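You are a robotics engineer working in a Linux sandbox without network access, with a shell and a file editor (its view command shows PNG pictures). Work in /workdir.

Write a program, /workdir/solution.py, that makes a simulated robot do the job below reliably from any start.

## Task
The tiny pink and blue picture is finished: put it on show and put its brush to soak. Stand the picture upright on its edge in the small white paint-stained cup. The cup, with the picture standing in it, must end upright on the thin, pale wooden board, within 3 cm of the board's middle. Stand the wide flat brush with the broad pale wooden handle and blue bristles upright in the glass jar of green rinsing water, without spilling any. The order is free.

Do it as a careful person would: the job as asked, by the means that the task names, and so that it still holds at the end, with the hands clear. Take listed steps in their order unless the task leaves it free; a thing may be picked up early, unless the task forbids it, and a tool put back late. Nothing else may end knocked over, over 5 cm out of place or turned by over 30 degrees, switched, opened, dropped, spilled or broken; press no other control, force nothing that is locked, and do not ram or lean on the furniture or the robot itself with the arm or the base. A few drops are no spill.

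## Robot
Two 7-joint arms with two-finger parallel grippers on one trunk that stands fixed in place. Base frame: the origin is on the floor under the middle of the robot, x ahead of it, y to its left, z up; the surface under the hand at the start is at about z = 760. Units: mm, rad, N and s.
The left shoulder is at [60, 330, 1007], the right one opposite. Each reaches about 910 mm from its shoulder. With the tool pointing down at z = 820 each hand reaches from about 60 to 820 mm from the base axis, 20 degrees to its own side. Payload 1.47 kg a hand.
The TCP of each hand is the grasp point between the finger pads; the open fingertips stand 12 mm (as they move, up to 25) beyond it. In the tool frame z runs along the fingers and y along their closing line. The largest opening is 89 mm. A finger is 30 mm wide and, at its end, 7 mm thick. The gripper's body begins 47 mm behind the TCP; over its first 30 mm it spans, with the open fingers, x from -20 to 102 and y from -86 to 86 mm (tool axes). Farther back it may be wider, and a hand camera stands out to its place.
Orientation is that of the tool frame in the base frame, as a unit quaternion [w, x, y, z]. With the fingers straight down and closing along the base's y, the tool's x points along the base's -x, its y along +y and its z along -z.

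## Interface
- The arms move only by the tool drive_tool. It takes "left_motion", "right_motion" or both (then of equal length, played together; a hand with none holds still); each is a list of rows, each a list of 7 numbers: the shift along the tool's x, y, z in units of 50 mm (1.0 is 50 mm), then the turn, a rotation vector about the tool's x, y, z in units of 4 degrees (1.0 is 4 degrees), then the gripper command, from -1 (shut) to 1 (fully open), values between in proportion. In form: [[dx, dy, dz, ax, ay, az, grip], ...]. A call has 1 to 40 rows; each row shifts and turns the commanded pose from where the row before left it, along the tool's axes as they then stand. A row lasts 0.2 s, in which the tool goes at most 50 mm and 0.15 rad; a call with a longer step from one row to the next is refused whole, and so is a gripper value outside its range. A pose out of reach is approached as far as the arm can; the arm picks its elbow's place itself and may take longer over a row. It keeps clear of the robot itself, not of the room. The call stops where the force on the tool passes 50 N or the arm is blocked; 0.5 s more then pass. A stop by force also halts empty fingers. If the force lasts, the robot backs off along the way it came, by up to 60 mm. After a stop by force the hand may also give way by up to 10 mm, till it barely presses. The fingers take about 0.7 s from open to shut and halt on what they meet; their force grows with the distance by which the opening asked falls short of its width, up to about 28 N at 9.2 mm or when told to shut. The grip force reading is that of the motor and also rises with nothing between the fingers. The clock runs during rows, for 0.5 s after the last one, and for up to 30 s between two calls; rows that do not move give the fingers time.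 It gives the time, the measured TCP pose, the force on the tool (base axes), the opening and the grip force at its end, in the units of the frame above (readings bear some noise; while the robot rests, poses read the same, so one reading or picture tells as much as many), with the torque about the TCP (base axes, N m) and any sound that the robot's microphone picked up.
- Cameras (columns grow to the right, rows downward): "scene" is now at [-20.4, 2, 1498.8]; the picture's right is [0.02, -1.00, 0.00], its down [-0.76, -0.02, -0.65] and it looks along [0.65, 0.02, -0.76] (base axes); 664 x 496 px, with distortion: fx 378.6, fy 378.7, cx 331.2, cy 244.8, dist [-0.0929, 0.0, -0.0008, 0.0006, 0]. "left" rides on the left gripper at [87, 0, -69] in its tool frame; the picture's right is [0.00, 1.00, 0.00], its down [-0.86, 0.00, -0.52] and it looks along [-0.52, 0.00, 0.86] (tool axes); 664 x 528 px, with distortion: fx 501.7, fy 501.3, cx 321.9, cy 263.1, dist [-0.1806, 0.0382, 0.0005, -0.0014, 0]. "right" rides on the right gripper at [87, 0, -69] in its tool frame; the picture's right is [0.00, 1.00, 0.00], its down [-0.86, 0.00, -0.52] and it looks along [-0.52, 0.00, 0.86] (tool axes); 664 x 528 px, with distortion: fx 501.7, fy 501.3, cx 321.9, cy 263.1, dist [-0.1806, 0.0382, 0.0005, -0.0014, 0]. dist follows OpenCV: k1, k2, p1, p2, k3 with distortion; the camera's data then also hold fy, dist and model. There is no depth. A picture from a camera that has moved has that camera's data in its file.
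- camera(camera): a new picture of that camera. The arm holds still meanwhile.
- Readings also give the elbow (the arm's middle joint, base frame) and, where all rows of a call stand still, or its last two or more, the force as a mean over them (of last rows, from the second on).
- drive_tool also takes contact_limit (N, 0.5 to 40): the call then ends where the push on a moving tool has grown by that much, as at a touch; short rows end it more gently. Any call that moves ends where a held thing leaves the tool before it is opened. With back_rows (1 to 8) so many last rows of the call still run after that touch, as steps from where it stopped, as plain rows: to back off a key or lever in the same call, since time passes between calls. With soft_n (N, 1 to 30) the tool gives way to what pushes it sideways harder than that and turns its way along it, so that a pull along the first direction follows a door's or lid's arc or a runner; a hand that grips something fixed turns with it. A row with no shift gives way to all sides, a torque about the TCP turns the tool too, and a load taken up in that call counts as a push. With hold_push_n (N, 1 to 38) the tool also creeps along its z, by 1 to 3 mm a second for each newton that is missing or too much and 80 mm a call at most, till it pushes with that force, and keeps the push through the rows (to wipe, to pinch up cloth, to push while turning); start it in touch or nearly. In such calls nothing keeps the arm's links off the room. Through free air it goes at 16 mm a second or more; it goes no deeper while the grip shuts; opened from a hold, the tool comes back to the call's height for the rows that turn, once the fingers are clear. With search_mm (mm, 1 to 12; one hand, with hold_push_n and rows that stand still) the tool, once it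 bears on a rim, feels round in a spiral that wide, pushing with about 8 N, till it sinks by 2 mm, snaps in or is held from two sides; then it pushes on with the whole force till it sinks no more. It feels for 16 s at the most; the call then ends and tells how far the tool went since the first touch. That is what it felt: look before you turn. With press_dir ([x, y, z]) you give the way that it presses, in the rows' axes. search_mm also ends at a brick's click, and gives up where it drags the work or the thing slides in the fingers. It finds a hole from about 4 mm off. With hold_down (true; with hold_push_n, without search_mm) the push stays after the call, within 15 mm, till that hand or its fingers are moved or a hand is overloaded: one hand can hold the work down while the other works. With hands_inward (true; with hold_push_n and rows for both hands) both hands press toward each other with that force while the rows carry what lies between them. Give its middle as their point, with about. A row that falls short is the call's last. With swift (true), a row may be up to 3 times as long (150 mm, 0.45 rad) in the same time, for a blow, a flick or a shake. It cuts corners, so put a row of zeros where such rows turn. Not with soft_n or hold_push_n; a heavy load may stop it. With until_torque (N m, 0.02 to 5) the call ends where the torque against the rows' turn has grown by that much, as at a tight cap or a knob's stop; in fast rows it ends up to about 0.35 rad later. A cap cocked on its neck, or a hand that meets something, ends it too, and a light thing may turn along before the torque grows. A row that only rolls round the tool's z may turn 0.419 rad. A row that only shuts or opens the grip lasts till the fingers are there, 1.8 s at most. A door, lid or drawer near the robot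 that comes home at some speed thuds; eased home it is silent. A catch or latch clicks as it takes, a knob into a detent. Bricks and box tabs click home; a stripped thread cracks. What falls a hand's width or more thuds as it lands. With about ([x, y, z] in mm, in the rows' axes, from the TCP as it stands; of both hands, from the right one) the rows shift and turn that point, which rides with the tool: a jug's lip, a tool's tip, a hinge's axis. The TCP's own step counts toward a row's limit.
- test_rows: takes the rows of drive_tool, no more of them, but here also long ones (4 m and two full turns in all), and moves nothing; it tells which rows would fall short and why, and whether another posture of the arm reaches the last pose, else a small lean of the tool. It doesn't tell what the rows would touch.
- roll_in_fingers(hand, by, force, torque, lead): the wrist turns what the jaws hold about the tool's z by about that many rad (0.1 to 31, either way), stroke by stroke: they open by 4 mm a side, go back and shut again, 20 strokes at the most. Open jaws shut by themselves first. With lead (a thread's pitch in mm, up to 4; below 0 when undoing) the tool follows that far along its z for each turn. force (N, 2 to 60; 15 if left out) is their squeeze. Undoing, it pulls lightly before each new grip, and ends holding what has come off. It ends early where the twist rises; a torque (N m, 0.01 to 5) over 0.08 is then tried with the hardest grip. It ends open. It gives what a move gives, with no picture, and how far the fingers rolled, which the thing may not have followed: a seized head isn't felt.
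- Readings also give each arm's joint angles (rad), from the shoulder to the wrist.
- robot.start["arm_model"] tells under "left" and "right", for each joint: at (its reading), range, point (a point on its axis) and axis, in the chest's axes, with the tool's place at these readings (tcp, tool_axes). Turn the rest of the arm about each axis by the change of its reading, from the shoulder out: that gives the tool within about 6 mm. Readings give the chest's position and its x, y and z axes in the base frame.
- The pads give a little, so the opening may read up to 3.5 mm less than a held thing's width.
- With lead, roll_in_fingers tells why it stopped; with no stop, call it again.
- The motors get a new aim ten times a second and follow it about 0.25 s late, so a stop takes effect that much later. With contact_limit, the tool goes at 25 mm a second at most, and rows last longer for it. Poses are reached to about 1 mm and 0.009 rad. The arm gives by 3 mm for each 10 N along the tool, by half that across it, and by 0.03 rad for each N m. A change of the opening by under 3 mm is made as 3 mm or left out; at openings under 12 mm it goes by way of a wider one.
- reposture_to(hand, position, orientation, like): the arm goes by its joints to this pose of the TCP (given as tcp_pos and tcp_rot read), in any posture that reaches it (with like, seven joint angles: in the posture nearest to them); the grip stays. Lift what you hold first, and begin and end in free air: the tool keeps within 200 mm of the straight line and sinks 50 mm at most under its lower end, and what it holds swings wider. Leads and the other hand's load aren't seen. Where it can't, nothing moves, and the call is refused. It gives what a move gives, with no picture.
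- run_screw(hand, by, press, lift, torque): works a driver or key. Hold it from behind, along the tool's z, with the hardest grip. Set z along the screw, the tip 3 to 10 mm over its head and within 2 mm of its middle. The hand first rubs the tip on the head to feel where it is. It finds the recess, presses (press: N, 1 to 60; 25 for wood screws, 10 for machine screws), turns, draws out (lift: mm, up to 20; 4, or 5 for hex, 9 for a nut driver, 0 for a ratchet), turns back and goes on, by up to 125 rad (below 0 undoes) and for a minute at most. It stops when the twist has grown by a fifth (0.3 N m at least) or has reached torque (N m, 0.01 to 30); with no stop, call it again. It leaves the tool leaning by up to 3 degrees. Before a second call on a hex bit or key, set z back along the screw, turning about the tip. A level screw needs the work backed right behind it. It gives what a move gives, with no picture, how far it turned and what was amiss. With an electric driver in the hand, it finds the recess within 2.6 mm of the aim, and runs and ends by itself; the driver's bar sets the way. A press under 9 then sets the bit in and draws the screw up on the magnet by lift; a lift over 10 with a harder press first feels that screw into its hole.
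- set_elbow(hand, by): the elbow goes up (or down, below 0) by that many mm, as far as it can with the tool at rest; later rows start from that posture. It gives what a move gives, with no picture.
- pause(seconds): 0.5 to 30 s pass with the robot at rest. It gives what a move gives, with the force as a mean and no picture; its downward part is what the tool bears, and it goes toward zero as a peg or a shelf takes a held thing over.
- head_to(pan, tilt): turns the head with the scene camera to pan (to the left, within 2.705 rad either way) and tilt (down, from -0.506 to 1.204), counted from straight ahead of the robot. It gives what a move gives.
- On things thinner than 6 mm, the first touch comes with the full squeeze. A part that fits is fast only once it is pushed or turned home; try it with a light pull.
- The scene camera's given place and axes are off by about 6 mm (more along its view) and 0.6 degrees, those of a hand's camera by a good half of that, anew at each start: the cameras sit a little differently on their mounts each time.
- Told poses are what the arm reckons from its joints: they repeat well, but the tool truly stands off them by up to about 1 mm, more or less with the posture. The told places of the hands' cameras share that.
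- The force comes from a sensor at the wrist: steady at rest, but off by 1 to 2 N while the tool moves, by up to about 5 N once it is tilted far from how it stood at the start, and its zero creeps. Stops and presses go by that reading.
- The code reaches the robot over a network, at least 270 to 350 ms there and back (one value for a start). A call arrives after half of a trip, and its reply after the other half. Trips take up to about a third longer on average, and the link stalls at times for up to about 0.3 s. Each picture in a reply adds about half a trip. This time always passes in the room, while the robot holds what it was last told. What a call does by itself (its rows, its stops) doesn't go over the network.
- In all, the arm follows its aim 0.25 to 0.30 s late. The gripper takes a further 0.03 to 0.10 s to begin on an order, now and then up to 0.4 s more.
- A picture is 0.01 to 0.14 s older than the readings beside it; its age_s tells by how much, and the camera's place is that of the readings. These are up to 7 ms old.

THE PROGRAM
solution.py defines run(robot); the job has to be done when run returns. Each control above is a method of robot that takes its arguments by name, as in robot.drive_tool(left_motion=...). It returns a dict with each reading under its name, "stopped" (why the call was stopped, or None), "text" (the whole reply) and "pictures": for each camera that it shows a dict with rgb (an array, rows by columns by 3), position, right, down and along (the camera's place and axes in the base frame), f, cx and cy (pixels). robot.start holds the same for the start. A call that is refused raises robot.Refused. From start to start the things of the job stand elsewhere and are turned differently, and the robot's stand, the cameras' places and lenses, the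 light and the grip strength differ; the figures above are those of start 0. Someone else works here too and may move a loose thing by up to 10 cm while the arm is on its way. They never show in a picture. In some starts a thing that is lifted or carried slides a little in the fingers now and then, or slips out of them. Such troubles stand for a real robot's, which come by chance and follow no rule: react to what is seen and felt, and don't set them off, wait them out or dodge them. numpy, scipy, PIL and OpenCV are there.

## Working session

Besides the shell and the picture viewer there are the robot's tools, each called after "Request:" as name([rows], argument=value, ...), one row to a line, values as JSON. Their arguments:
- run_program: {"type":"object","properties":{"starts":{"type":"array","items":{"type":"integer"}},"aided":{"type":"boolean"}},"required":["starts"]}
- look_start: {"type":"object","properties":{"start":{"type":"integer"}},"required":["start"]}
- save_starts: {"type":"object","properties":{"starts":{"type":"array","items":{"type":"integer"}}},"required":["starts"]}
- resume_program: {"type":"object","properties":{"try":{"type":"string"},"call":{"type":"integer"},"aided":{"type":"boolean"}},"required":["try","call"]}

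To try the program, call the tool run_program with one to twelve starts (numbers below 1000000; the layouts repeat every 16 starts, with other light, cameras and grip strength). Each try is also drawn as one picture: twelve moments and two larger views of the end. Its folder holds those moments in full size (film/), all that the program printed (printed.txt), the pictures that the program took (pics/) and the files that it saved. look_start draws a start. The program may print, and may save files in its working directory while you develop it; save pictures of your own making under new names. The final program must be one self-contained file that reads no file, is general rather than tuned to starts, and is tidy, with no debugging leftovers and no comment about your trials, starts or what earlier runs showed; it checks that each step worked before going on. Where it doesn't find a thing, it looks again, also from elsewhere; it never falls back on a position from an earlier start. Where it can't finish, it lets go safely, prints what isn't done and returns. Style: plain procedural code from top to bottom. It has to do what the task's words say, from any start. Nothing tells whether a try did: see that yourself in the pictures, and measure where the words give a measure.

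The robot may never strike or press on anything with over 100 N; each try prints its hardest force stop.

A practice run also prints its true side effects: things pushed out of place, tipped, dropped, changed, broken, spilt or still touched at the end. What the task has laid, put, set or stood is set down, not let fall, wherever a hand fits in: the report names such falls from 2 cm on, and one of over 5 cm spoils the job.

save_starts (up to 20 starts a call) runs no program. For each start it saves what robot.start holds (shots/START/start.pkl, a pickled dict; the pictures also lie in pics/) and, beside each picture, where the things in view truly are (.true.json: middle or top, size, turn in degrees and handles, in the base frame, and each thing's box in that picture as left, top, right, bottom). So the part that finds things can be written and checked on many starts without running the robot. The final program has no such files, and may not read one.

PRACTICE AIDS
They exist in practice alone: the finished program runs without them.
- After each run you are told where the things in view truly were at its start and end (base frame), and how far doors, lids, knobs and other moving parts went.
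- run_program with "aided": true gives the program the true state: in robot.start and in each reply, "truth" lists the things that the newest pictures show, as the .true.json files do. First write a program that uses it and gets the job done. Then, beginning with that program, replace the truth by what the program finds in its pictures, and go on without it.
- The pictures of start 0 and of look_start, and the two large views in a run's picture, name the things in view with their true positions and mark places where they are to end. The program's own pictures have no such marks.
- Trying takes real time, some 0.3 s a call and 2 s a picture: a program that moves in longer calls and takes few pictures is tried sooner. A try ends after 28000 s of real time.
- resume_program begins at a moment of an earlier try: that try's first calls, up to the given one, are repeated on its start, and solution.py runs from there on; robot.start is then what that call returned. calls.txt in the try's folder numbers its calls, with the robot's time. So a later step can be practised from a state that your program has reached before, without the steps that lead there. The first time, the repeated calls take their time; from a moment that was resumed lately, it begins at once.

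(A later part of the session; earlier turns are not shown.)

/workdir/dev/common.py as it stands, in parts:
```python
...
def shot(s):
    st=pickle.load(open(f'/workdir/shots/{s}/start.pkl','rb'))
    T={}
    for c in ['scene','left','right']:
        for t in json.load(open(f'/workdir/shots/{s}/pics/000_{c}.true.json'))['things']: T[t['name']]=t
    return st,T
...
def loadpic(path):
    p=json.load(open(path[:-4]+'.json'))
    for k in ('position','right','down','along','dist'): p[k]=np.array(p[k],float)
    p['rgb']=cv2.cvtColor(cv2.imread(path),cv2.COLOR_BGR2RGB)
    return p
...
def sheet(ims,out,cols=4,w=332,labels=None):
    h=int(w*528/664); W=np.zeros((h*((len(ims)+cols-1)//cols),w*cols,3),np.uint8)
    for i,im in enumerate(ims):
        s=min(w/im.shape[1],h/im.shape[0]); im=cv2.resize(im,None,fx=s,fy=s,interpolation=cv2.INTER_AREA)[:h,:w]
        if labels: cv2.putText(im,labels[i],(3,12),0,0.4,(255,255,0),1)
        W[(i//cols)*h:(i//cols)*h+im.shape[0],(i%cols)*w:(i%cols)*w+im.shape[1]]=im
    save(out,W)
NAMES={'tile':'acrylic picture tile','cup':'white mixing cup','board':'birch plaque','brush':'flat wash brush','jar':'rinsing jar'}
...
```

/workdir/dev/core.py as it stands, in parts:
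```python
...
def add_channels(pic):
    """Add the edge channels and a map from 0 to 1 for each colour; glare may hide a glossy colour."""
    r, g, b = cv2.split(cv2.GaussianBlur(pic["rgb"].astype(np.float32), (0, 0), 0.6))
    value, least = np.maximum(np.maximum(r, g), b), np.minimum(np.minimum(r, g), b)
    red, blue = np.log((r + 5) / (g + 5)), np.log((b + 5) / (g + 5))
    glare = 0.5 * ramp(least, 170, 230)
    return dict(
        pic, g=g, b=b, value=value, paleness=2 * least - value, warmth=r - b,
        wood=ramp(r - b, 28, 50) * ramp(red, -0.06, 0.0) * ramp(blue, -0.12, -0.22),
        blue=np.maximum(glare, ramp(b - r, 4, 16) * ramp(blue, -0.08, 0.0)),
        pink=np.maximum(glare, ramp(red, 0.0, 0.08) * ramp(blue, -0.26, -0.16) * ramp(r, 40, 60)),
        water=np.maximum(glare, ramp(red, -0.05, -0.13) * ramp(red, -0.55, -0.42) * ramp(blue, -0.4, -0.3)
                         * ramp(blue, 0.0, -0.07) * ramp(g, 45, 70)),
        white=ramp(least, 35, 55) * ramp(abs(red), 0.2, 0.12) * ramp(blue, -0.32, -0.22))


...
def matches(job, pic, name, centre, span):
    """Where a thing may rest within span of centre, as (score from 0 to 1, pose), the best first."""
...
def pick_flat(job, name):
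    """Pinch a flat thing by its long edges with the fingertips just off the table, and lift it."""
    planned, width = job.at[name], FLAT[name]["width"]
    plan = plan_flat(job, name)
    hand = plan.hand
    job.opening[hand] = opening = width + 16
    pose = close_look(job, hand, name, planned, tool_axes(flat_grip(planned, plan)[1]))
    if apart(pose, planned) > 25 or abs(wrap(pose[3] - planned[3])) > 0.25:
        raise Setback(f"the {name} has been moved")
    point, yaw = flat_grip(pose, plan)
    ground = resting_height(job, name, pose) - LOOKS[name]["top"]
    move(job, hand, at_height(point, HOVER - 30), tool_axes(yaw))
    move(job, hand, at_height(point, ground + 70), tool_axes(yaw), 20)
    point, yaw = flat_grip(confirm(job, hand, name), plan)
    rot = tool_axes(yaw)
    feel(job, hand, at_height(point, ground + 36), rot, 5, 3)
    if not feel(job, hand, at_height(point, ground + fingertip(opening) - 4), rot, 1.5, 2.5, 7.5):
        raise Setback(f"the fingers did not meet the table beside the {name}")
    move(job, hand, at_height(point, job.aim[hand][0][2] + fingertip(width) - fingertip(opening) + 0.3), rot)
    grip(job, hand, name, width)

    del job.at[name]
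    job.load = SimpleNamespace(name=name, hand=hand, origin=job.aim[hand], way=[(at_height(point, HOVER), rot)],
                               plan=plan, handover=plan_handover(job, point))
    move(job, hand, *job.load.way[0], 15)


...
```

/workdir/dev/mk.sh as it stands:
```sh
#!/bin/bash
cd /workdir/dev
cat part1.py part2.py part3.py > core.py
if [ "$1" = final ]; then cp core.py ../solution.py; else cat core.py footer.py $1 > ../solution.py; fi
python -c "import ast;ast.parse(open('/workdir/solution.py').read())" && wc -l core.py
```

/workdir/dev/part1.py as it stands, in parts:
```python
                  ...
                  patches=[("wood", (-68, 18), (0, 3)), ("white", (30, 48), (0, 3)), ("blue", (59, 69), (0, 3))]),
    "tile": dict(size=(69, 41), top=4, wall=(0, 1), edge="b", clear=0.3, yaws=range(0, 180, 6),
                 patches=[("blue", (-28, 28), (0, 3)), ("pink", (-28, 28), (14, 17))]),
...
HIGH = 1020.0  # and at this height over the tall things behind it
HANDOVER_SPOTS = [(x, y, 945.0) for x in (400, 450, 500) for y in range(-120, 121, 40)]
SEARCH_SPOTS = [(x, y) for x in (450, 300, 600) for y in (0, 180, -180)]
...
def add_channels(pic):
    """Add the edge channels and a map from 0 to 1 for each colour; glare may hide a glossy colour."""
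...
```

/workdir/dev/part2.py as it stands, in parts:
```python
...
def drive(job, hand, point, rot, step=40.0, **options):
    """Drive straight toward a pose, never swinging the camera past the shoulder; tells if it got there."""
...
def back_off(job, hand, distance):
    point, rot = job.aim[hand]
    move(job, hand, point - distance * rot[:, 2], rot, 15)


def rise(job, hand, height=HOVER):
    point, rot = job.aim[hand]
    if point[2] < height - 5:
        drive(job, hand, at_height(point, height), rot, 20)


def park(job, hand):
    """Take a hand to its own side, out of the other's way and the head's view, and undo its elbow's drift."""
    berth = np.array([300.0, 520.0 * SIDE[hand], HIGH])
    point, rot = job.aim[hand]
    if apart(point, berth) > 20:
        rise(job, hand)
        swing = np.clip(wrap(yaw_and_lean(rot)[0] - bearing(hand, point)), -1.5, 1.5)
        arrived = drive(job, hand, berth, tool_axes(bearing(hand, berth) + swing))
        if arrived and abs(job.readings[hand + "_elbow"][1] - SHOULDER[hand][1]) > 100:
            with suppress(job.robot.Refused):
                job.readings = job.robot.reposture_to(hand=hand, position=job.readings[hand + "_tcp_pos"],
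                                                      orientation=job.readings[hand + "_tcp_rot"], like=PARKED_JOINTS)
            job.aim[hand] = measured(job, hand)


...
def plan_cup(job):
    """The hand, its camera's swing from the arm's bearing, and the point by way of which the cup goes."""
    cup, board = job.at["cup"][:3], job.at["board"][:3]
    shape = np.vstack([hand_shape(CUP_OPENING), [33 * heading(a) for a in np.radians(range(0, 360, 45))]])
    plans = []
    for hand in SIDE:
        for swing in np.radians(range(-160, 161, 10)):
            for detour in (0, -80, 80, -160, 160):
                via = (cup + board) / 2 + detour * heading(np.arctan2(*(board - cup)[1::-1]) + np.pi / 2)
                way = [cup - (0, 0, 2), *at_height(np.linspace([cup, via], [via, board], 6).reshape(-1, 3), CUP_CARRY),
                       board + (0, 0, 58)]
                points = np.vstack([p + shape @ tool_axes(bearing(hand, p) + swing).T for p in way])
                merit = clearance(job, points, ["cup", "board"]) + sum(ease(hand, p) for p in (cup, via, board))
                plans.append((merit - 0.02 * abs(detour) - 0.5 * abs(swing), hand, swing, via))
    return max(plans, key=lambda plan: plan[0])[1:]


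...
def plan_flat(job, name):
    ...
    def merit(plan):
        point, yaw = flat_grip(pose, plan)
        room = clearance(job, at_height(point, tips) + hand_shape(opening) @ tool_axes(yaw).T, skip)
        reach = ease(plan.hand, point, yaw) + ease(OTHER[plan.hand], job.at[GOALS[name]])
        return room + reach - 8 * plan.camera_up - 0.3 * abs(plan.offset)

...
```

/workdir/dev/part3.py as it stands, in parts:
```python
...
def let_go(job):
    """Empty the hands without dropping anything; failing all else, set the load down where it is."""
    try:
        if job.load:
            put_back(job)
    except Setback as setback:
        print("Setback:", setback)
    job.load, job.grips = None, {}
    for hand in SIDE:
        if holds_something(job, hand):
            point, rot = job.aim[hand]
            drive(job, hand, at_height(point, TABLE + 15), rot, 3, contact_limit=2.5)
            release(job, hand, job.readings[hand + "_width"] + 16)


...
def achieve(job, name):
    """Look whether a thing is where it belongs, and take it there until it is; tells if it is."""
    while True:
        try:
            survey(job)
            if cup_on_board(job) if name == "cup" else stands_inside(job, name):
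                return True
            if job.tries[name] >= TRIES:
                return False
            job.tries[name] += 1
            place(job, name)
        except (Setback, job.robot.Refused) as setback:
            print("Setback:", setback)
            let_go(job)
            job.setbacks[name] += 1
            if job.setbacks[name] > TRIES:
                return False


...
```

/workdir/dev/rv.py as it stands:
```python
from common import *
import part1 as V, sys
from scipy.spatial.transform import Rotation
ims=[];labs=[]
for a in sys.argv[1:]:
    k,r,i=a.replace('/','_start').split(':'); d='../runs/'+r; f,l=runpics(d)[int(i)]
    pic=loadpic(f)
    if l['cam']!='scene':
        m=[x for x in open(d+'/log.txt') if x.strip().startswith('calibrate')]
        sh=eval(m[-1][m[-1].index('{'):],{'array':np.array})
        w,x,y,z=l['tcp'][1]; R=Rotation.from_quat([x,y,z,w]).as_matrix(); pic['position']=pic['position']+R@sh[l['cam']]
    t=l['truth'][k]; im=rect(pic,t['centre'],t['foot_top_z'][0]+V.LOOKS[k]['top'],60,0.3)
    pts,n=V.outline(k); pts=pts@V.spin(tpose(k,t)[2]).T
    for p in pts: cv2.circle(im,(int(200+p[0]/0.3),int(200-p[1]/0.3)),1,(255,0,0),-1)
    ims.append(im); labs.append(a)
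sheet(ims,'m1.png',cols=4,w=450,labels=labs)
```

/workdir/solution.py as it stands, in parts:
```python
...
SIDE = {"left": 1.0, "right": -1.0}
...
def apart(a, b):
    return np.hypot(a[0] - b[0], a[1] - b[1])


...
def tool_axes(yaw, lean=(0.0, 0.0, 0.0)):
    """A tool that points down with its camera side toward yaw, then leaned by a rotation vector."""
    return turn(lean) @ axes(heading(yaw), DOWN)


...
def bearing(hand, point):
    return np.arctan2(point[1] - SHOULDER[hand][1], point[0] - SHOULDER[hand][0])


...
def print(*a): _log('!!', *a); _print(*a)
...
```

```bash
cd /workdir/dev; python - <<'E'
p=open('part2.py').read()
a=p.index('    point, rot = job.aim[hand]\n    if apart(point, berth)'); b=p.index('        if arrived and abs(')
p=p[:a]+'''    if apart(job.aim[hand][0], berth) > 20:
        rise(job, hand)
        arrived = drive(job, hand, berth, tool_axes(bearing(hand, berth)))
'''+p[b:]
p=p.replace('''    plans = []
    for hand in SIDE:
        for swing in np.radians(range(-160, 161, 10)):''','''    places, plans = np.array(list(job.at.values()))[:, :3], []
    for hand in SIDE:
        for swing in np.radians(range(-160, 161, 10)):''')
p=p.replace('''+ np.pi / 2)
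                way =''','''+ np.pi / 2)
                via = np.clip(via, places.min(0), places.max(0))  # outside the work area lies clutter
                way =''')
open('part2.py','w').write(p)
p=open('part3.py').read()
p=p.replace('''    except Setback as setback:
        print("Setback:", setback)
    job.load''','''    except (Setback, job.robot.Refused) as setback:
        print("Setback:", setback)
    job.load''')
open('part3.py','w').write(p)
E
echo 'GOALS = {"brush": "jar", "tile": "cup", "cup": "board"}' > t1.py; ./mk.sh t1.py; sed -i 's/- 8 \* plan.camera_up/+ 30 * plan.camera_up/' ../solution.py; grep -n "30 \* plan" ../solution.py; cat plan_ev.py
```

```text
803 core.py
552:        return room + reach + 30 * plan.camera_up - 0.3 * abs(plan.offset)
from common import *
from core import *
import time
def mk(T):
    at={k:np.array([*T[n]['centre'][:2],TABLE+LOOKS[k]['top'],tpose(k,T[n])[2]]) for k,n in NAMES.items() if n in T}
    return SimpleNamespace(at=at,stood=set())
st0,T0=shot(0)
for s in range(16):
    st,T=shot(s)
    for s2 in (s+16,s+32):
        if any(n not in T for n in NAMES.values()): T=shot(s2)[1]
    job=mk(T)
    if len(job.at)<5: print(s,'missing',set(NAMES)-set(job.at)); continue
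    off=np.array(T['sponge']['centre'][:2])-T0['sponge']['centre'][:2] if 'sponge' in T else np.zeros(2)
    t=time.time(); hand,swing,via=plan_cup(job); t=time.time()-t
    cup,board=job.at['cup'][:3],job.at['board'][:3]
    def truegap(P):
        return min(np.maximum(np.hypot(P[:,0]-x-off[0],P[:,1]-y-off[1])-r,P[:,2]-top).min() for x,y,r,top in((735,-40,42,910),(750,190,42,985),(740,380,55,990),(700,-250,130,800),(700,-250,90,864)))
    P=np.vstack([p+hand_shape(80)@tool_axes(bearing(hand,p)+swing).T for p in (cup-(0,0,2),board+(0,0,58))])
    out=f"{s:2d} off{off} cup{cup[:2]} brd{board[:2]} jar{job.at['jar'][:2]} {hand[0]} sw{np.degrees(swing):.0f} det{apart(via,(cup+board)/2):.0f} cl{clearance(job,P,['cup','board']):.0f}/{truegap(P):.0f} d{max(apart(p,SHOULDER[hand]) for p in (cup,board)):.0f}"
    job.at['cup']=np.array([*board[:2],829,0])
    for name in ('tile','brush'):
        hand,end,facing=plan_flat(job,name); w=FLAT[name]['width']+16
        p,yaw=flat_grip(name,job.at[name],end,facing); P=at_height(p,TABLE+fingertip(w))+hand_shape(w)@tool_axes(yaw).T
        out+=f" | {name} {hand[0]} f{facing} cl{clearance(job,P,[name]):.0f} sw{np.degrees(wrap(yaw-bearing(hand,p))):.0f} d{apart(p,SHOULDER[hand]):.0f} dB{apart(job.at[GOALS[name]],SHOULDER[OTHER[hand]]):.0f}"
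        del job.at[name]; job.stood.add(name)
    print(out,round(t,1))
```

Request:
run_program(starts=[16,19,28], aided=true)

```text
start 16: the program ran to its end; ended at 340 s after 141 calls; force stops 0; side effects: none; picture: runs/013_start16/film.png
truly, at the start (base frame, mm): acrylic picture tile middle [385.0, 21.0, 762.0], turned -163.0 degrees; white mixing cup middle [533.0, 79.0, 790.0], turned -37.0 degrees; birch plaque middle [403.0, 150.0, 764.0], turned -84.0 degrees; flat wash brush middle [509.0, -88.0, 763.0], turned -78.0 degrees; rinsing jar middle [653.0, 124.0, 812.0], turned 60.0 degrees; frosted mixing slab middle [370.0, 330.0, 763.0], turned -95.0 degrees; sponge middle [520.0, 380.0, 776.0]; water mister trigger middle [750.0, 221.0, 940.0], turned to -0.0 degrees (shut 0.0, open 20.0); kitchen roll middle [740.0, 380.0, 875.0], turned -90.0 degrees; water mister middle [750.0, 190.0, 872.0], turned -90.0 degrees; slate bottle cap middle [662.0, -234.0, 857.0], turned -110.0 degrees; paint palette middle [364.0, -271.0, 765.0], turned -86.0 degrees
truly, at the end (base frame, mm): acrylic picture tile middle [406.0, 148.0, 808.0], turned 62.0 degrees; white mixing cup middle [404.0, 149.0, 799.0], turned -38.0 degrees; birch plaque middle [403.0, 150.0, 764.0], turned -84.0 degrees; flat wash brush middle [630.0, 128.0, 838.0], turned -19.0 degrees; rinsing jar middle [653.0, 124.0, 812.0], turned 60.0 degrees; unfinished landscape painting middle [355.0, -575.0, 766.0], turned -93.0 degrees; cream liner brush middle [374.0, -399.0, 764.0], turned 32.0 degrees; blue flat brush middle [345.0, -390.0, 771.0], turned 24.0 degrees; grey mixing plate middle [395.0, -435.0, 760.0], turned -90.0 degrees; birch spotter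 brush middle [367.0, -385.0, 765.0], turned 26.0 degrees; amber round brush middle [355.0, -382.0, 764.0], turned 26.0 degrees; black rigger brush middle [354.0, -367.0, 769.0], turned 19.0 degrees; black long brush middle [338.0, -374.0, 763.0], turned 19.0 degrees; yellow yarn scrap middle [470.0, -452.0, 776.0]; silver shader brush middle [326.0, -357.0, 764.0], turned 12.0 degrees; slate blue brush middle [352.0, -360.0, 763.0], turned 14.0 degrees
truly, parts that move: water mister trigger turns from 0 (shut) to 20 (open) degrees: -0 at the start, -0 to -0 on the way, -0 at the end
Done: the picture stands in the cup on the board, and the brush in the jar.

start 19: the program ran to its end; ended at 376 s after 147 calls; force stops 0; side effects: none; picture: runs/013_start19/film.png
truly, at the start (base frame, mm): acrylic picture tile middle [541.0, 18.0, 762.0], turned 90.0 degrees; white mixing cup middle [637.0, 50.0, 790.0], turned -63.0 degrees; birch plaque middle [437.0, -1.0, 764.0], turned 97.0 degrees; flat wash brush middle [489.0, -99.0, 763.0], turned 171.0 degrees; rinsing jar middle [535.0, 265.0, 812.0], turned 8.0 degrees; frosted mixing slab middle [370.0, 330.0, 763.0], turned -95.0 degrees; water mister trigger middle [750.0, 221.0, 940.0], turned to -0.0 degrees (shut 0.0, open 20.0); sponge middle [520.0, 380.0, 776.0]; paint palette middle [364.0, -271.0, 765.0], turned -86.0 degrees; green yarn loop middle [535.0, -204.0, 765.0]; crumpled paper wad middle [497.0, -276.0, 780.0], turned -90.0 degrees; slate bottle cap middle [662.0, -234.0, 857.0], turned -110.0 degrees; water mister middle [750.0, 190.0, 872.0], turned -90.0 degrees; grey crochet hook middle [564.0, -253.0, 763.0], turned 101.0 degrees; blue pencil middle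 [556.0, -263.0, 763.0], turned 98.0 degrees; green round brush middle [363.0, -338.0, 763.0], turned 4.0 degrees
truly, at the end (base frame, mm): acrylic picture tile middle [440.0, -3.0, 808.0], turned 47.0 degrees; white mixing cup middle [440.0, -3.0, 799.0], turned -77.0 degrees; birch plaque middle [437.0, -1.0, 764.0], turned 97.0 degrees; flat wash brush middle [511.0, 266.0, 838.0], turned -8.0 degrees; rinsing jar middle [535.0, 265.0, 812.0], turned 8.0 degrees; unfinished landscape painting middle [355.0, -575.0, 766.0], turned -93.0 degrees; cream liner brush middle [374.0, -399.0, 764.0], turned 32.0 degrees; blue flat brush middle [345.0, -390.0, 771.0], turned 24.0 degrees; grey mixing plate middle [395.0, -435.0, 760.0], turned -90.0 degrees; birch spotter brush middle [367.0, -385.0, 765.0], turned 26.0 degrees; amber round brush middle [355.0, -381.0, 764.0], turned 26.0 degrees; black rigger brush middle [354.0, -367.0, 769.0], turned 19.0 degrees; black long brush middle [338.0, -374.0, 763.0], turned 19.0 degrees; silver shader brush middle [326.0, -356.0, 764.0], turned 12.0 degrees; yellow yarn scrap middle [470.0, -452.0, 776.0]; slate blue brush middle [352.0, -359.0, 763.0], turned 14.0 degrees
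truly, parts that move: water mister trigger turns from 0 (shut) to 20 (open) degrees: -0 at the start, -0 to -0 on the way, -0 at the end
Done: the picture stands in the cup on the board, and the brush in the jar.

start 28: the program ran to its end; ended at 384 s after 163 calls; force stops 0; side effects: none; picture: runs/013_start28/film.png
truly, at the start (base frame, mm): acrylic picture tile middle [302.0, 151.0, 762.0], turned -11.0 degrees; white mixing cup middle [480.0, 21.0, 790.0], turned 152.0 degrees; birch plaque middle [631.0, 213.0, 764.0], turned 53.0 degrees; flat wash brush middle [400.0, -52.0, 763.0], turned 89.0 degrees; rinsing jar middle [598.0, 10.0, 812.0], turned -99.0 degrees; paint palette middle [364.0, -221.0, 765.0], turned -86.0 degrees; crumpled paper wad middle [497.0, -226.0, 780.0], turned -90.0 degrees; green yarn loop middle [535.0, -154.0, 765.0]; slate bottle cap middle [662.0, -184.0, 857.0], turned -110.0 degrees; green round brush middle [363.0, -288.0, 763.0], turned 4.0 degrees; teal filbert brush middle [459.0, -282.0, 766.0], turned 25.0 degrees; blue pencil middle [556.0, -213.0, 763.0], turned 98.0 degrees; grey crochet hook middle [564.0, -203.0, 763.0], turned 101.0 degrees; frosted mixing slab middle [370.0, 380.0, 763.0], turned -95.0 degrees; slate blue brush middle [352.0, -309.0, 763.0], turned 14.0 degrees; black rigger brush middle [354.0, -317.0, 769.0], turned 19.0 degrees
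truly, at the end (base frame, mm): acrylic picture tile middle [637.0, 224.0, 807.0], turned 146.0 degrees; white mixing cup middle [632.0, 213.0, 799.0], turned 177.0 degrees; birch plaque middle [631.0, 213.0, 764.0], turned 53.0 degrees; flat wash brush middle [578.0, 23.0, 838.0], turned -31.0 degrees; rinsing jar middle [598.0, 10.0, 812.0], turned -99.0 degrees; unfinished landscape painting middle [355.0, -525.0, 766.0], turned -93.0 degrees; small test panel middle [335.0, -650.0, 762.0], turned -98.0 degrees; frosted mixing slab middle [370.0, 380.0, 763.0], turned -95.0 degrees; cream liner brush middle [374.0, -349.0, 764.0], turned 32.0 degrees; grey mixing plate middle [395.0, -385.0, 760.0], turned -90.0 degrees; blue flat brush middle [345.0, -340.0, 771.0], turned 24.0 degrees; birch spotter brush middle [367.0, -335.0, 765.0], turned 26.0 degrees; yellow yarn scrap middle [470.0, -402.0, 776.0]; amber round brush middle [355.0, -331.0, 764.0], turned 26.0 degrees; black rigger brush middle [354.0, -317.0, 769.0], turned 19.0 degrees; black long brush middle [338.0, -324.0, 763.0], turned 19.0 degrees
truly, parts that move: water mister trigger turns from 0 (shut) to 20 (open) degrees: -0 at the start, -0 to -0 on the way, -0 at the end
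Setback: the left hand did not get hold of the tile
Done: the picture stands in the cup on the board, and the brush in the jar.
```

```bash
cd /workdir/dev; python summ.py 013 | cut -c1-350; grep -h 'REFUS\|plan_' ../runs/013*/log.txt | cut -c1-170
```

```text
013_start16 | w0.395 b0.161 w0.399 b0.165 | [140/p41] DONE
013_start19 | w0.409 b0.192 w0.411 b0.0 b0.15 | [146/p42] DONE
013_start28 | w0.409 b0.0 b0.194 w0.379 b0.037 | [76/p22] the left hand did not get hold of the tile; [162/p48] DONE
      plan_flat ('brush',) namespace(hand='right', reverse=0, offset=5, camera_up=1)
      plan_handover (array([510.38042634, -92.41192097, 765.07993587]),) [500. -80. 945.]
      plan_flat ('tile',) namespace(hand='right', reverse=1, offset=12, camera_up=1)
      plan_handover (array([395.7081391 ,  13.78288959, 764.09478222]),) [400. -40. 945.]
      plan_cup () ('left', np.float64(-1.5707963267948966), array([467.52672945, 115.64625788, 791.69409716]))
      plan_flat ('brush',) namespace(hand='right', reverse=0, offset=-22, camera_up=1)
      plan_handover (array([ 511.59800205, -103.02428936,  765.24165062]),) [ 500. -120.  945.]
      plan_flat ('tile',) namespace(hand='right', reverse=1, offset=12, camera_up=1)
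      plan_handover (array([531.36869547,  10.21032278, 764.0745084 ]),) [ 500. -120.  945.]
      plan_cup () ('left', np.float64(-2.6179938779914944), array([533.82059451,  25.88215276, 793.10618246]))
      plan_flat ('brush',) namespace(hand='right', reverse=0, offset=5, camera_up=1)
      plan_handover (array([399.40048443, -47.31929122, 765.06235412]),) [ 400. -120.  945.]
      plan_flat ('tile',) namespace(hand='left', reverse=0, offset=12, camera_up=1)
      plan_flat ('tile',) namespace(hand='left', reverse=0, offset=12, camera_up=1)
      plan_handover (array([286.66223785,  76.92876889, 763.69268179]),) [ 400. -120.  945.]
      plan_cup () ('left', np.float64(-2.792526803190927), array([487.09294783, 167.12126732, 792.82798335]))
```

View /workdir/runs/013_start28/film.png

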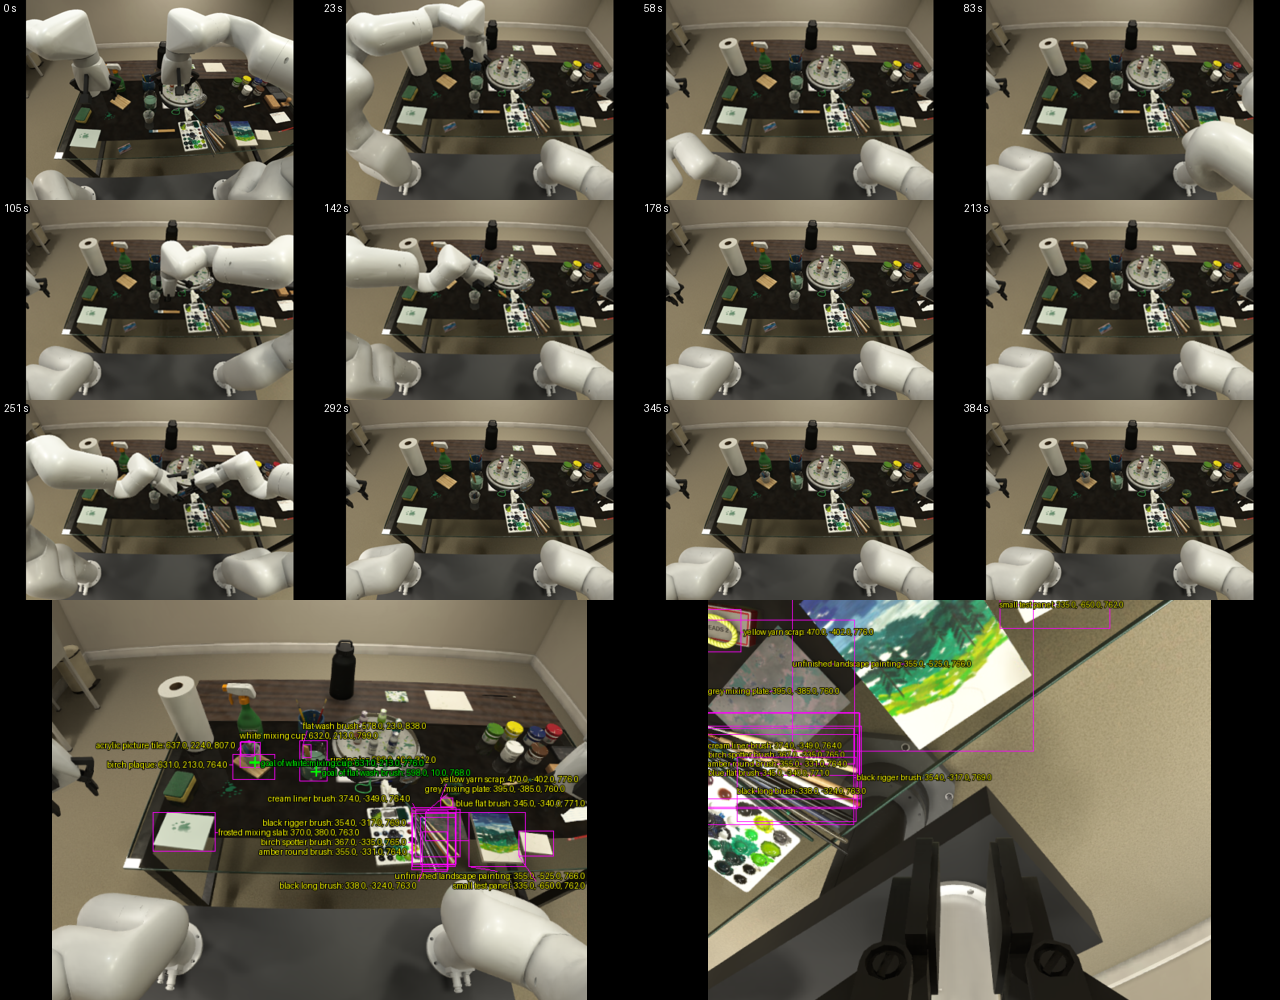

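```bash
cd /workdir/dev; grep -h 'truth tile' ../runs/013_start28/log.txt | cut -c1-100; python summ.py 012 013 -s | grep -v '^01' | cut -c1-150
```

```text
      truth tile [302.0, 151.0, 762.0] tilt 0 yaw -11.0
      truth tile [294.0, 68.0, 762.0] tilt 0 yaw -5.0
      truth tile [460.0, 45.0, 965.0] tilt 90 yaw 130.0
      truth tile [480.0, 21.0, 872.0] tilt 90 yaw 131.0
      truth tile [480.0, 22.0, 842.0] tilt 90 yaw 131.0
      truth tile [481.0, 22.0, 799.0] tilt 90 yaw 131.0
      truth tile [636.0, 222.0, 824.0] tilt 75 yaw 146.0
      truth tile [637.0, 224.0, 807.0] tilt 74 yaw 146.0
('cup_on_board/close_look', 'board', 'true') 12 med 0.38 min [(0.34, '012_start13:18'), (0.34, '012_start13:41')] maxerr 1.8
('cup_on_board/close_look', 'cup', 'true') 12 med 0.71 min [(0.47, '013_start16:33'), (0.47, '013_start16:40')] maxerr 1.5
('locate/close_look', 'board', 'true') 6 med 0.98 min [(0.85, '012_start12:1'), (0.87, '013_start28:1')] maxerr 8.7
('locate/close_look', 'brush', 'true') 6 med 1.00 min [(0.71, '012_start13:3'), (0.97, '013_start19:3')] maxerr 7.2
('locate/close_look', 'cup', 'true') 9 med 0.78 min [(0.48, '013_start19:2'), (0.66, '012_start15:47')] maxerr 8.5
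('locate/close_look', 'jar', 'true') 6 med 0.61 min [(0.54, '012_start13:11'), (0.58, '013_start16:11')] maxerr 1.6
('locate/close_look', 'tile', 'true') 10 med 0.41 min [(0.28, '012_start12:10'), (0.28, '013_start28:10')] maxerr 2.1
('lower_into/close_look', 'cup', 'true') 6 med 0.67 min [(0.61, '012_start15:24'), (0.64, '013_start16:22')] maxerr 1.7
('lower_into/close_look', 'jar', 'true') 6 med 0.47 min [(0.37, '013_start16:14'), (0.4, '012_start13:34')] maxerr 1.9
('lower_into/confirm', 'cup', 'true') 12 med 0.66 min [(0.39, '012_start15:26'), (0.47, '012_start13:26')] maxerr 2.7
('lower_into/confirm', 'jar', 'true') 12 med 0.55 min [(0.43, '013_start16:16'), (0.48, '012_start13:36')] maxerr 2.0
('move_cup/close_look', 'board', 'true') 6 med 0.99 min [(0.51, '012_start12:13'), (0.96, '013_start28:35')] maxerr 1.7
('move_cup/close_look', 'cup', 'true') 6 med 0.79 min [(0.6, '013_start28:36'), (0.71, '013_start16:29')] maxerr 2.0
('move_cup/confirm', 'board', 'true') 6 med 0.37 min [(0.33, '012_start15:15'), (0.34, '013_start16:31')] maxerr 2.6
('move_cup/confirm', 'cup', 'true') 6 med 0.69 min [(0.56, '013_start16:30'), (0.56, '013_start28:37')] maxerr 3.0
('pick_flat/close_look', 'brush', 'true') 6 med 1.00 min [(0.92, '013_start28:13'), (0.94, '013_start16:12')] maxerr 0.8
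('pick_flat/close_look', 'tile', 'true') 7 med 0.37 min [(0.27, '012_start13:20'), (0.33, '013_start28:21')] maxerr 2.1
('pick_flat/confirm', 'brush', 'true') 6 med 1.00 min [(0.89, '012_start15:31'), (1.0, '012_start12:32')] maxerr 1.4
('pick_flat/confirm', 'tile', 'true') 7 med 0.39 min [(0.32, '012_start12:22'), (0.32, '013_start28:27')] maxerr 2.0
('scene', 'board', 'true') 55 med 0.44 min [(0.36, '012_start15:39'), (0.37, '012_start15:19')] maxerr 19.0
('scene', 'brush', 'true') 18 med 1.00 min [(0.49, '013_start19:2'), (0.76, '013_start16:2')] maxerr 14.2
('scene', 'cup', '?') 3 med 0.00 min [(0.0, '012_start15:39'), (0.0, '012_start15:43')] maxerr 0.0
('scene', 'cup', 'true') 52 med 0.32 min [(0.11, '012_start15:29'), (0.12, '012_start15:27')] maxerr 15.1
('scene', 'jar', 'false') 5 max [(0.59, '012_start13:29'), (0.66, '012_start13:27')]
('scene', 'jar', 'true') 50 med 0.48 min [(0.16, '012_start13:37'), (0.16, '012_start13:39')] maxerr 18.3
('scene', 'tile', '?') 1 med 0.00 min [(0.0, '013_start28:23')] maxerr 0.0
('scene', 'tile', 'true') 18 med 0.95 min [(0.87, '013_start16:17'), (0.88, '012_start13:19')] maxerr 13.1
('stands_inside', 'cup', 'true') 14 med 0.68 min [(0.56, '012_start15:45'), (0.57, '012_start13:28')] maxerr 2.1
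('stands_inside', 'jar', 'true') 12 med 0.32 min [(0.2, '013_start28:43'), (0.26, '012_start12:39')] maxerr 3.9
('survey/calibrate', 'board', 'true') 9 med 1.00 min [(0.54, '013_start19:6'), (0.64, '013_start16:6')] maxerr 8.2
('survey/calibrate', 'brush', 'true') 24 med 1.00 min [(0.94, '013_start28:4'), (0.97, '012_start12:4')] maxerr 8.3
('survey/calibrate', 'cup', 'true') 3 med 0.85 min [(0.72, '012_start13:9'), (0.85, '012_start13:7')] maxerr 4.4
```

```bash
cd /workdir/dev; sed -i 's/import part1 as V/import core as V/' rv.py; python rv.py tile:012/12:10 tile:012/12:22 tile:012/13:20 tile:013/28:10 tile:013/28:27 tile:010/14:21 tile:011/8:21 tile:012/15:22
```

```text
(no output)
```

View /workdir/dev/m1.png

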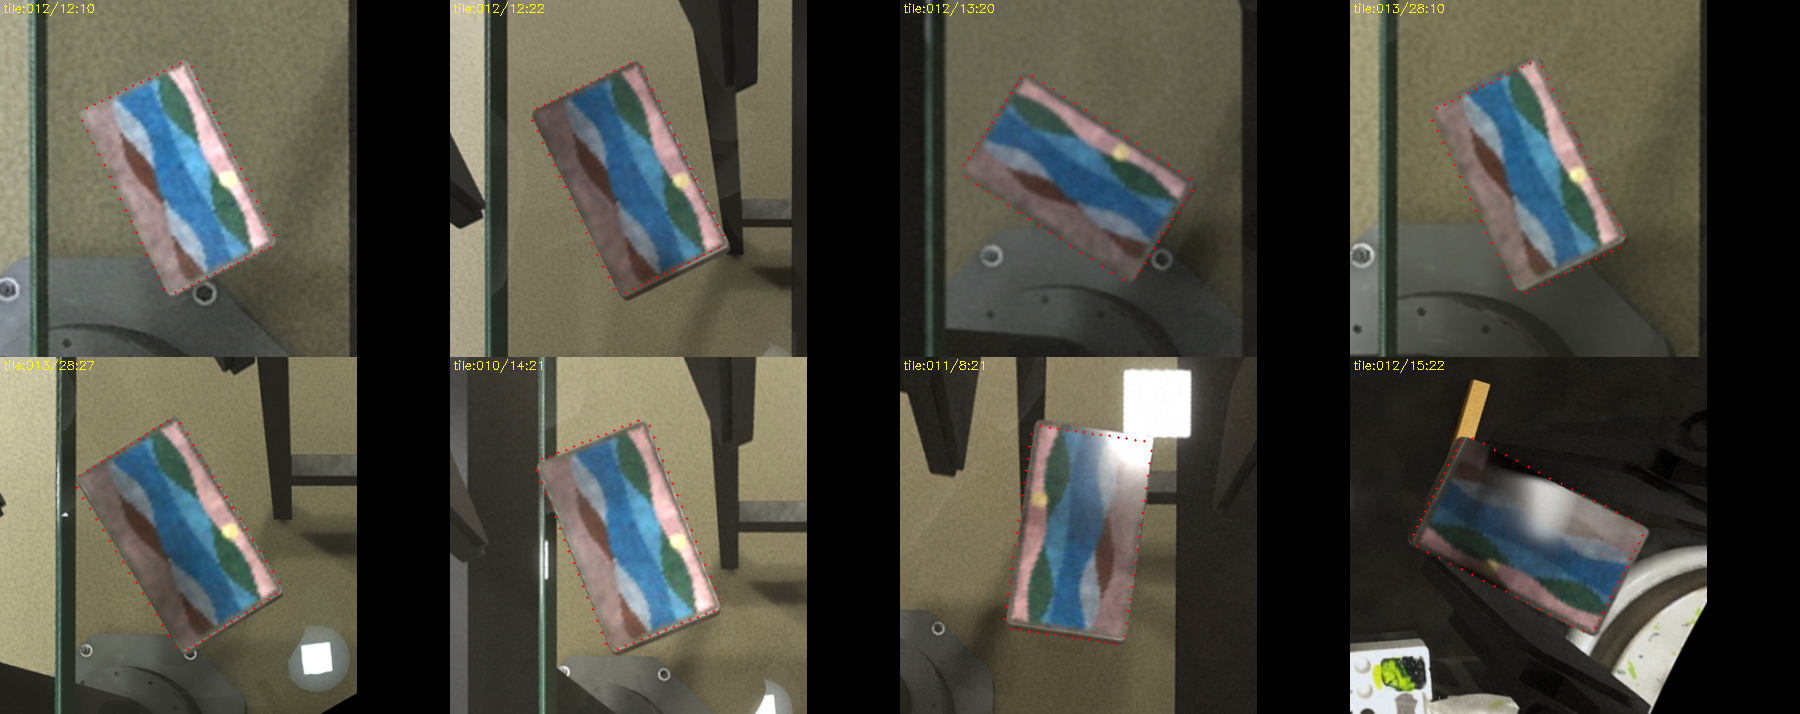

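```bash
cd /workdir/dev; sed -i 's/pic, g=g, b=b, value=value,/pic, g=g, b=b, c1=2*b-g, c2=2*b, c3=3*b-2*g+np.maximum(r-g,0), c4=2*b+r-2*g, c5=b+2*abs(r-g), value=value,/' core.py
cat > variants.txt <<'E'
{'tile':[{}, {'size':(67,39)}, {'size':(67,39),'edge':'c1'}, {'size':(67,39),'edge':'c2'}, {'size':(67,39),'edge':'c3'}, {'size':(67,39),'edge':'c4'}, {'size':(67,39),'edge':'c5'},{'size':(68,40),'edge':'c2'},{'size':(68,40),'edge':'c4'}]}
E
python ev4.py 009 010 011 012 013 | grep -v seek | cut -c1-170
```

```text
('tile', 'close_look', 0) 40 score med 0.64 min 0.22 012/13:20 | err med 1.1 max [(2.8, '010/4:23'), (2.4, '010/14:20')] rival 0.12
('tile', 'close_look', 1) 40 score med 0.59 min 0.29 012/13:20 | err med 1.2 max [(3.5, '010/4:26'), (3.1, '010/4:23')] rival 0.25
('tile', 'close_look', 2) 40 score med 0.61 min 0.33 012/13:20 | err med 1.3 max [(3.4, '010/4:26'), (3.1, '010/4:23')] rival 0.22
('tile', 'close_look', 3) 40 score med 0.61 min 0.41 012/13:20 | err med 1.1 max [(3.5, '010/4:26'), (3.2, '010/4:23')] rival 0.28
('tile', 'close_look', 4) 40 score med 0.66 min 0.46 010/11:15 | err med 1.3 max [(3.1, '010/4:26'), (3.1, '010/4:23')] rival 0.23
('tile', 'close_look', 5) 40 score med 0.57 min 0.34 010/3:15 | err med 1.3 max [(3.2, '010/4:23'), (3.2, '010/4:26')] rival 0.18
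('tile', 'close_look', 6) 40 score med 0.60 min 0.39 012/13:20 | err med 1.2 max [(3.1, '010/4:26'), (3.1, '010/4:23')] rival 0.26
('tile', 'close_look', 7) 40 score med 0.80 min 0.39 012/13:20 | err med 1.0 max [(3.0, '010/4:26'), (2.5, '010/4:23')] rival 0.31
('tile', 'close_look', 8) 40 score med 0.77 min 0.39 012/13:20 | err med 1.1 max [(2.7, '010/4:23'), (2.6, '010/4:26')] rival 0.18
('tile', 'confirm', 0) 25 score med 0.60 min 0.31 010/14:21 | err med 1.1 max [(4.9, '010/1:19'), (3.2, '010/4:24')] rival 0.00
('tile', 'confirm', 1) 25 score med 0.52 min 0.34 012/12:22 | err med 1.4 max [(5.0, '010/1:19'), (3.6, '010/4:24')] rival 0.21
('tile', 'confirm', 2) 25 score med 0.58 min 0.36 012/13:21 | err med 1.4 max [(5.1, '010/1:19'), (3.4, '010/4:24')] rival 0.24
('tile', 'confirm', 3) 25 score med 0.55 min 0.31 010/4:27 | err med 1.4 max [(5.0, '010/1:19'), (3.6, '010/4:24')] rival 0.25
('tile', 'confirm', 4) 25 score med 0.68 min 0.37 011/10:27 | err med 1.3 max [(5.5, '010/1:19'), (3.2, '010/4:24')] rival 0.16
('tile', 'confirm', 5) 25 score med 0.57 min 0.36 010/3:16 | err med 1.4 max [(5.5, '010/1:19'), (3.6, '010/4:24')] rival 0.16
('tile', 'confirm', 6) 25 score med 0.59 min 0.34 012/13:21 | err med 1.3 max [(5.1, '010/1:19'), (3.1, '010/4:24')] rival 0.11
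('tile', 'confirm', 7) 25 score med 0.66 min 0.38 012/12:22 | err med 1.0 max [(4.9, '010/1:19'), (3.6, '010/4:24')] rival 0.17
('tile', 'confirm', 8) 25 score med 0.59 min 0.32 012/12:22 | err med 1.0 max [(5.0, '010/1:19'), (3.5, '010/4:24')] rival 0.16
```

```bash
cd /workdir/dev; sed -i 's/c5=b+2\*abs(r-g)/c5=3*b-g, c6=3*b-1.5*g/' core.py
cat > variants.txt <<'E'
{'tile':[{'size':(68,40),'edge':c} for c in ('c2','c3','c5','c6')]}
E
python ev4.py 009 010 011 012 013 | grep -v seek | cut -c1-170
```

```text
('tile', 'close_look', 0) 40 score med 0.80 min 0.39 012/13:20 | err med 1.0 max [(3.0, '010/4:26'), (2.5, '010/4:23')] rival 0.31
('tile', 'close_look', 1) 40 score med 0.70 min 0.27 012/13:20 | err med 1.1 max [(3.2, '010/4:26'), (2.9, '010/4:23')] rival 0.23
('tile', 'close_look', 2) 40 score med 0.80 min 0.31 012/13:20 | err med 1.0 max [(3.0, '010/4:26'), (2.6, '010/4:23')] rival 0.31
('tile', 'close_look', 3) 40 score med 0.79 min 0.33 012/13:20 | err med 1.0 max [(3.1, '010/4:26'), (2.8, '010/4:23')] rival 0.29
('tile', 'confirm', 0) 25 score med 0.66 min 0.38 012/12:22 | err med 1.0 max [(4.9, '010/1:19'), (3.6, '010/4:24')] rival 0.17
('tile', 'confirm', 1) 25 score med 0.62 min 0.27 012/13:21 | err med 1.1 max [(5.0, '010/1:19'), (3.4, '010/4:24')] rival 0.19
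('tile', 'confirm', 2) 25 score med 0.63 min 0.30 012/13:21 | err med 1.0 max [(4.9, '010/1:19'), (3.5, '010/4:24')] rival 0.18
('tile', 'confirm', 3) 25 score med 0.60 min 0.34 012/13:21 | err med 1.0 max [(4.9, '010/1:19'), (3.5, '010/4:24')] rival 0.22
```

```bash
cd /workdir/dev; python - <<'E'
p=open('part1.py').read()
p=p.replace('size=(69, 41), top=4, wall=(0, 1), edge="b", clear=0.3','size=(68, 40), top=4, wall=(0, 1), edge="b", clear=0.28')
p=p.replace('pic, g=g, b=b,','pic, g=g, b=2 * b,')
p=p.replace('for y in range(-120, 121, 40)]','for y in range(-80, 121, 40)]')
open('part1.py','w').write(p)
p=open('part3.py').read()
p=p.replace('rot, 1.5, 2.5, 7.5):','rot, 1.5, 2.5, 20):')
open('part3.py','w').write(p)
E
./mk.sh; cat > ev6.py <<'E'
from common import *
import core as V, sys, collections
from types import SimpleNamespace as NS
from multiprocessing import Pool
cv2.setNumThreads(1)
def one(s):
    st,T=shot(s); out=[]
    for cam in ('scene','left','right'):
        pic=loadpic(f'/workdir/shots/{s}/pics/000_{cam}.png'); pic['calibrated']=False; pic=V.add_channels(pic)
        seen={t['name']:t for t in json.load(open(f'/workdir/shots/{s}/pics/000_{cam}.true.json'))['things']}
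        for k,n in NAMES.items():
            t=seen.get(n)
            if t is None: continue
            l,u,r,b=t['box']
            if cam!='scene' and (l<15 or u<15 or r>650 or b>350): continue
            ms=V.matches(NS(at={}),pic,k,np.array(t['centre'],float),50)
            ok=bool(ms) and np.hypot(*(ms[0][1][:2]-t['centre'][:2]))<(32 if cam=='scene' else 18)
            out.append((cam=='scene',k,round(float(ms[0][0]),2) if ok else 0,f'{s}{cam[0]}'))
    return out
ss=sorted(int(d) for d in os.listdir('/workdir/shots'))
R=sum(Pool(2).map(one,ss),[]); S=collections.defaultdict(list)
for r in R: S[r[:2]].append(r[2:])
for k in sorted(S):
    v=sorted(S[k]); print(k,len(v),'med',v[len(v)//2][0],' '.join(f'{a}:{b}' for a,b in v[:9]))
E
```

```text
803 core.py
```

Request:
save_starts(starts=[56,57,58,59,60,61,62,63,64,65,66,67,68,69,70,71,72,73,74,75])

```text
shots/56: start.pkl, pics/000_scene.true.json, pics/000_right.true.json, pics/000_left.true.json
shots/57: start.pkl, pics/000_scene.true.json, pics/000_right.true.json, pics/000_left.true.json
shots/58: start.pkl, pics/000_scene.true.json, pics/000_right.true.json, pics/000_left.true.json
shots/59: start.pkl, pics/000_scene.true.json, pics/000_right.true.json, pics/000_left.true.json
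shots/60: start.pkl, pics/000_scene.true.json, pics/000_right.true.json, pics/000_left.true.json
shots/61: start.pkl, pics/000_scene.true.json, pics/000_right.true.json, pics/000_left.true.json
shots/62: start.pkl, pics/000_scene.true.json, pics/000_right.true.json, pics/000_left.true.json
shots/63: start.pkl, pics/000_scene.true.json, pics/000_right.true.json, pics/000_left.true.json
shots/64: start.pkl, pics/000_scene.true.json, pics/000_right.true.json, pics/000_left.true.json
shots/65: start.pkl, pics/000_scene.true.json, pics/000_right.true.json, pics/000_left.true.json
shots/66: start.pkl, pics/000_scene.true.json, pics/000_right.true.json, pics/000_left.true.json
shots/67: start.pkl, pics/000_scene.true.json, pics/000_right.true.json, pics/000_left.true.json
shots/68: start.pkl, pics/000_scene.true.json, pics/000_right.true.json, pics/000_left.true.json
shots/69: start.pkl, pics/000_scene.true.json, pics/000_right.true.json, pics/000_left.true.json
shots/70: start.pkl, pics/000_scene.true.json, pics/000_right.true.json, pics/000_left.true.json
shots/71: start.pkl, pics/000_scene.true.json, pics/000_right.true.json, pics/000_left.true.json
shots/72: start.pkl, pics/000_scene.true.json, pics/000_right.true.json, pics/000_left.true.json
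shots/73: start.pkl, pics/000_scene.true.json, pics/000_right.true.json, pics/000_left.true.json
shots/74: start.pkl, pics/000_scene.true.json, pics/000_right.true.json, pics/000_left.true.json
shots/75: start.pkl, pics/000_scene.true.json, pics/000_right.true.json, pics/000_left.true.json
```

Request:
save_starts(starts=[76,77,78,79,80,81,82,83,84,85,86,87,88,89,90,91,92,93,94,95])

```text
shots/76: start.pkl, pics/000_scene.true.json, pics/000_right.true.json, pics/000_left.true.json
shots/77: start.pkl, pics/000_scene.true.json, pics/000_right.true.json, pics/000_left.true.json
shots/78: start.pkl, pics/000_scene.true.json, pics/000_right.true.json, pics/000_left.true.json
shots/79: start.pkl, pics/000_scene.true.json, pics/000_right.true.json, pics/000_left.true.json
shots/80: start.pkl, pics/000_scene.true.json, pics/000_right.true.json, pics/000_left.true.json
shots/81: start.pkl, pics/000_scene.true.json, pics/000_right.true.json, pics/000_left.true.json
shots/82: start.pkl, pics/000_scene.true.json, pics/000_right.true.json, pics/000_left.true.json
shots/83: start.pkl, pics/000_scene.true.json, pics/000_right.true.json, pics/000_left.true.json
shots/84: start.pkl, pics/000_scene.true.json, pics/000_right.true.json, pics/000_left.true.json
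shots/85: start.pkl, pics/000_scene.true.json, pics/000_right.true.json, pics/000_left.true.json
shots/86: start.pkl, pics/000_scene.true.json, pics/000_right.true.json, pics/000_left.true.json
shots/87: start.pkl, pics/000_scene.true.json, pics/000_right.true.json, pics/000_left.true.json
shots/88: start.pkl, pics/000_scene.true.json, pics/000_right.true.json, pics/000_left.true.json
shots/89: start.pkl, pics/000_scene.true.json, pics/000_right.true.json, pics/000_left.true.json
shots/90: start.pkl, pics/000_scene.true.json, pics/000_right.true.json, pics/000_left.true.json
shots/91: start.pkl, pics/000_scene.true.json, pics/000_right.true.json, pics/000_left.true.json
shots/92: start.pkl, pics/000_scene.true.json, pics/000_right.true.json, pics/000_left.true.json
shots/93: start.pkl, pics/000_scene.true.json, pics/000_right.true.json, pics/000_left.true.json
shots/94: start.pkl, pics/000_scene.true.json, pics/000_right.true.json, pics/000_left.true.json
shots/95: start.pkl, pics/000_scene.true.json, pics/000_right.true.json, pics/000_left.true.json
```

```bash
cd /workdir/dev; time python ev6.py
```

```text
multiprocessing.pool.RemoteTraceback: 
"""
Traceback (most recent call last):
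  File "/workdir/dev/ev6.py", line 14, in one
    l,u,r,b=t['box']
            ~^^^^^^^
KeyError: 'box'
"""

The above exception was the direct cause of the following exception:

Traceback (most recent call last):
  File "/workdir/dev/ev6.py", line 21, in <module>
    R=sum(Pool(2).map(one,ss),[]); S=collections.defaultdict(list)
          ~~~~~~~~~~~^^^^^^^^
KeyError: 'box'

real	0m13.576s
user	0m22.966s
sys	0m1.211s
```

```bash
cd /workdir/dev; sed -i "s/if t is None: continue/if t is None or 'box' not in t: continue/" ev6.py; time python ev6.py
```

```text
(False, 'board') 88 med 1.0 0:27l 0.42:27r 0.47:59l 0.52:37l 0.52:43l 0.52:53l 0.52:5l 0.52:69l 0.52:75l
(False, 'brush') 69 med 1.0 0.73:20r 0.76:68r 0.86:18l 0.92:72l 0.97:51l 0.97:8l 1.0:0r 1.0:12r 1.0:15l
(False, 'cup') 130 med 0.86 0:77r 0.36:32l 0.43:80l 0.43:86r 0.48:81r 0.5:28r 0.52:12r 0.52:66r 0.55:90r
(False, 'jar') 39 med 0.62 0.37:38r 0.4:17l 0.43:52l 0.44:38l 0.44:86l 0.48:13r 0.52:20r 0.52:36r 0.53:52r
(False, 'tile') 93 med 0.89 0.28:7l 0.34:17l 0.37:49l 0.42:18l 0.45:37l 0.47:11l 0.49:65l 0.49:6l 0.49:80l
(True, 'board') 96 med 1.0 0.47:5s 0.49:65s 0.52:85s 0.56:2s 0.56:91s 0.58:83s 0.64:17s 0.67:29s 0.71:13s
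(True, 'brush') 96 med 1.0 0.41:88s 0.42:72s 0.43:24s 0.45:40s 0.48:8s 0.52:56s 0.54:3s 0.55:35s 0.57:67s
(True, 'cup') 96 med 0.81 0.26:4s 0.26:84s 0.29:36s 0.3:15s 0.37:20s 0.4:12s 0.41:68s 0.42:79s 0.43:63s
(True, 'jar') 96 med 0.8 0.13:85s 0.31:20s 0.37:36s 0.37:61s 0.37:69s 0.4:93s 0.47:84s 0.5:68s 0.53:13s
(True, 'tile') 96 med 0.96 0.59:26s 0.65:79s 0.66:93s 0.69:63s 0.72:16s 0.76:69s 0.78:15s 0.8:13s 0.81:24s
real	0m26.121s
user	0m48.853s
sys	0m1.495s
```

```bash
cd /workdir/dev; python - <<'E'
from common import *
L=['27l','77r','32l','80l','86r','7l','17l','59l']
sheet([cv2.cvtColor(cv2.imread(f"/workdir/shots/{a[:-1]}/pics/000_{'left' if a[-1]=='l' else 'right'}.png"),cv2.COLOR_BGR2RGB) for a in L],'m1.png',cols=4,w=440,labels=L)
E
```

```text
(no output)
```

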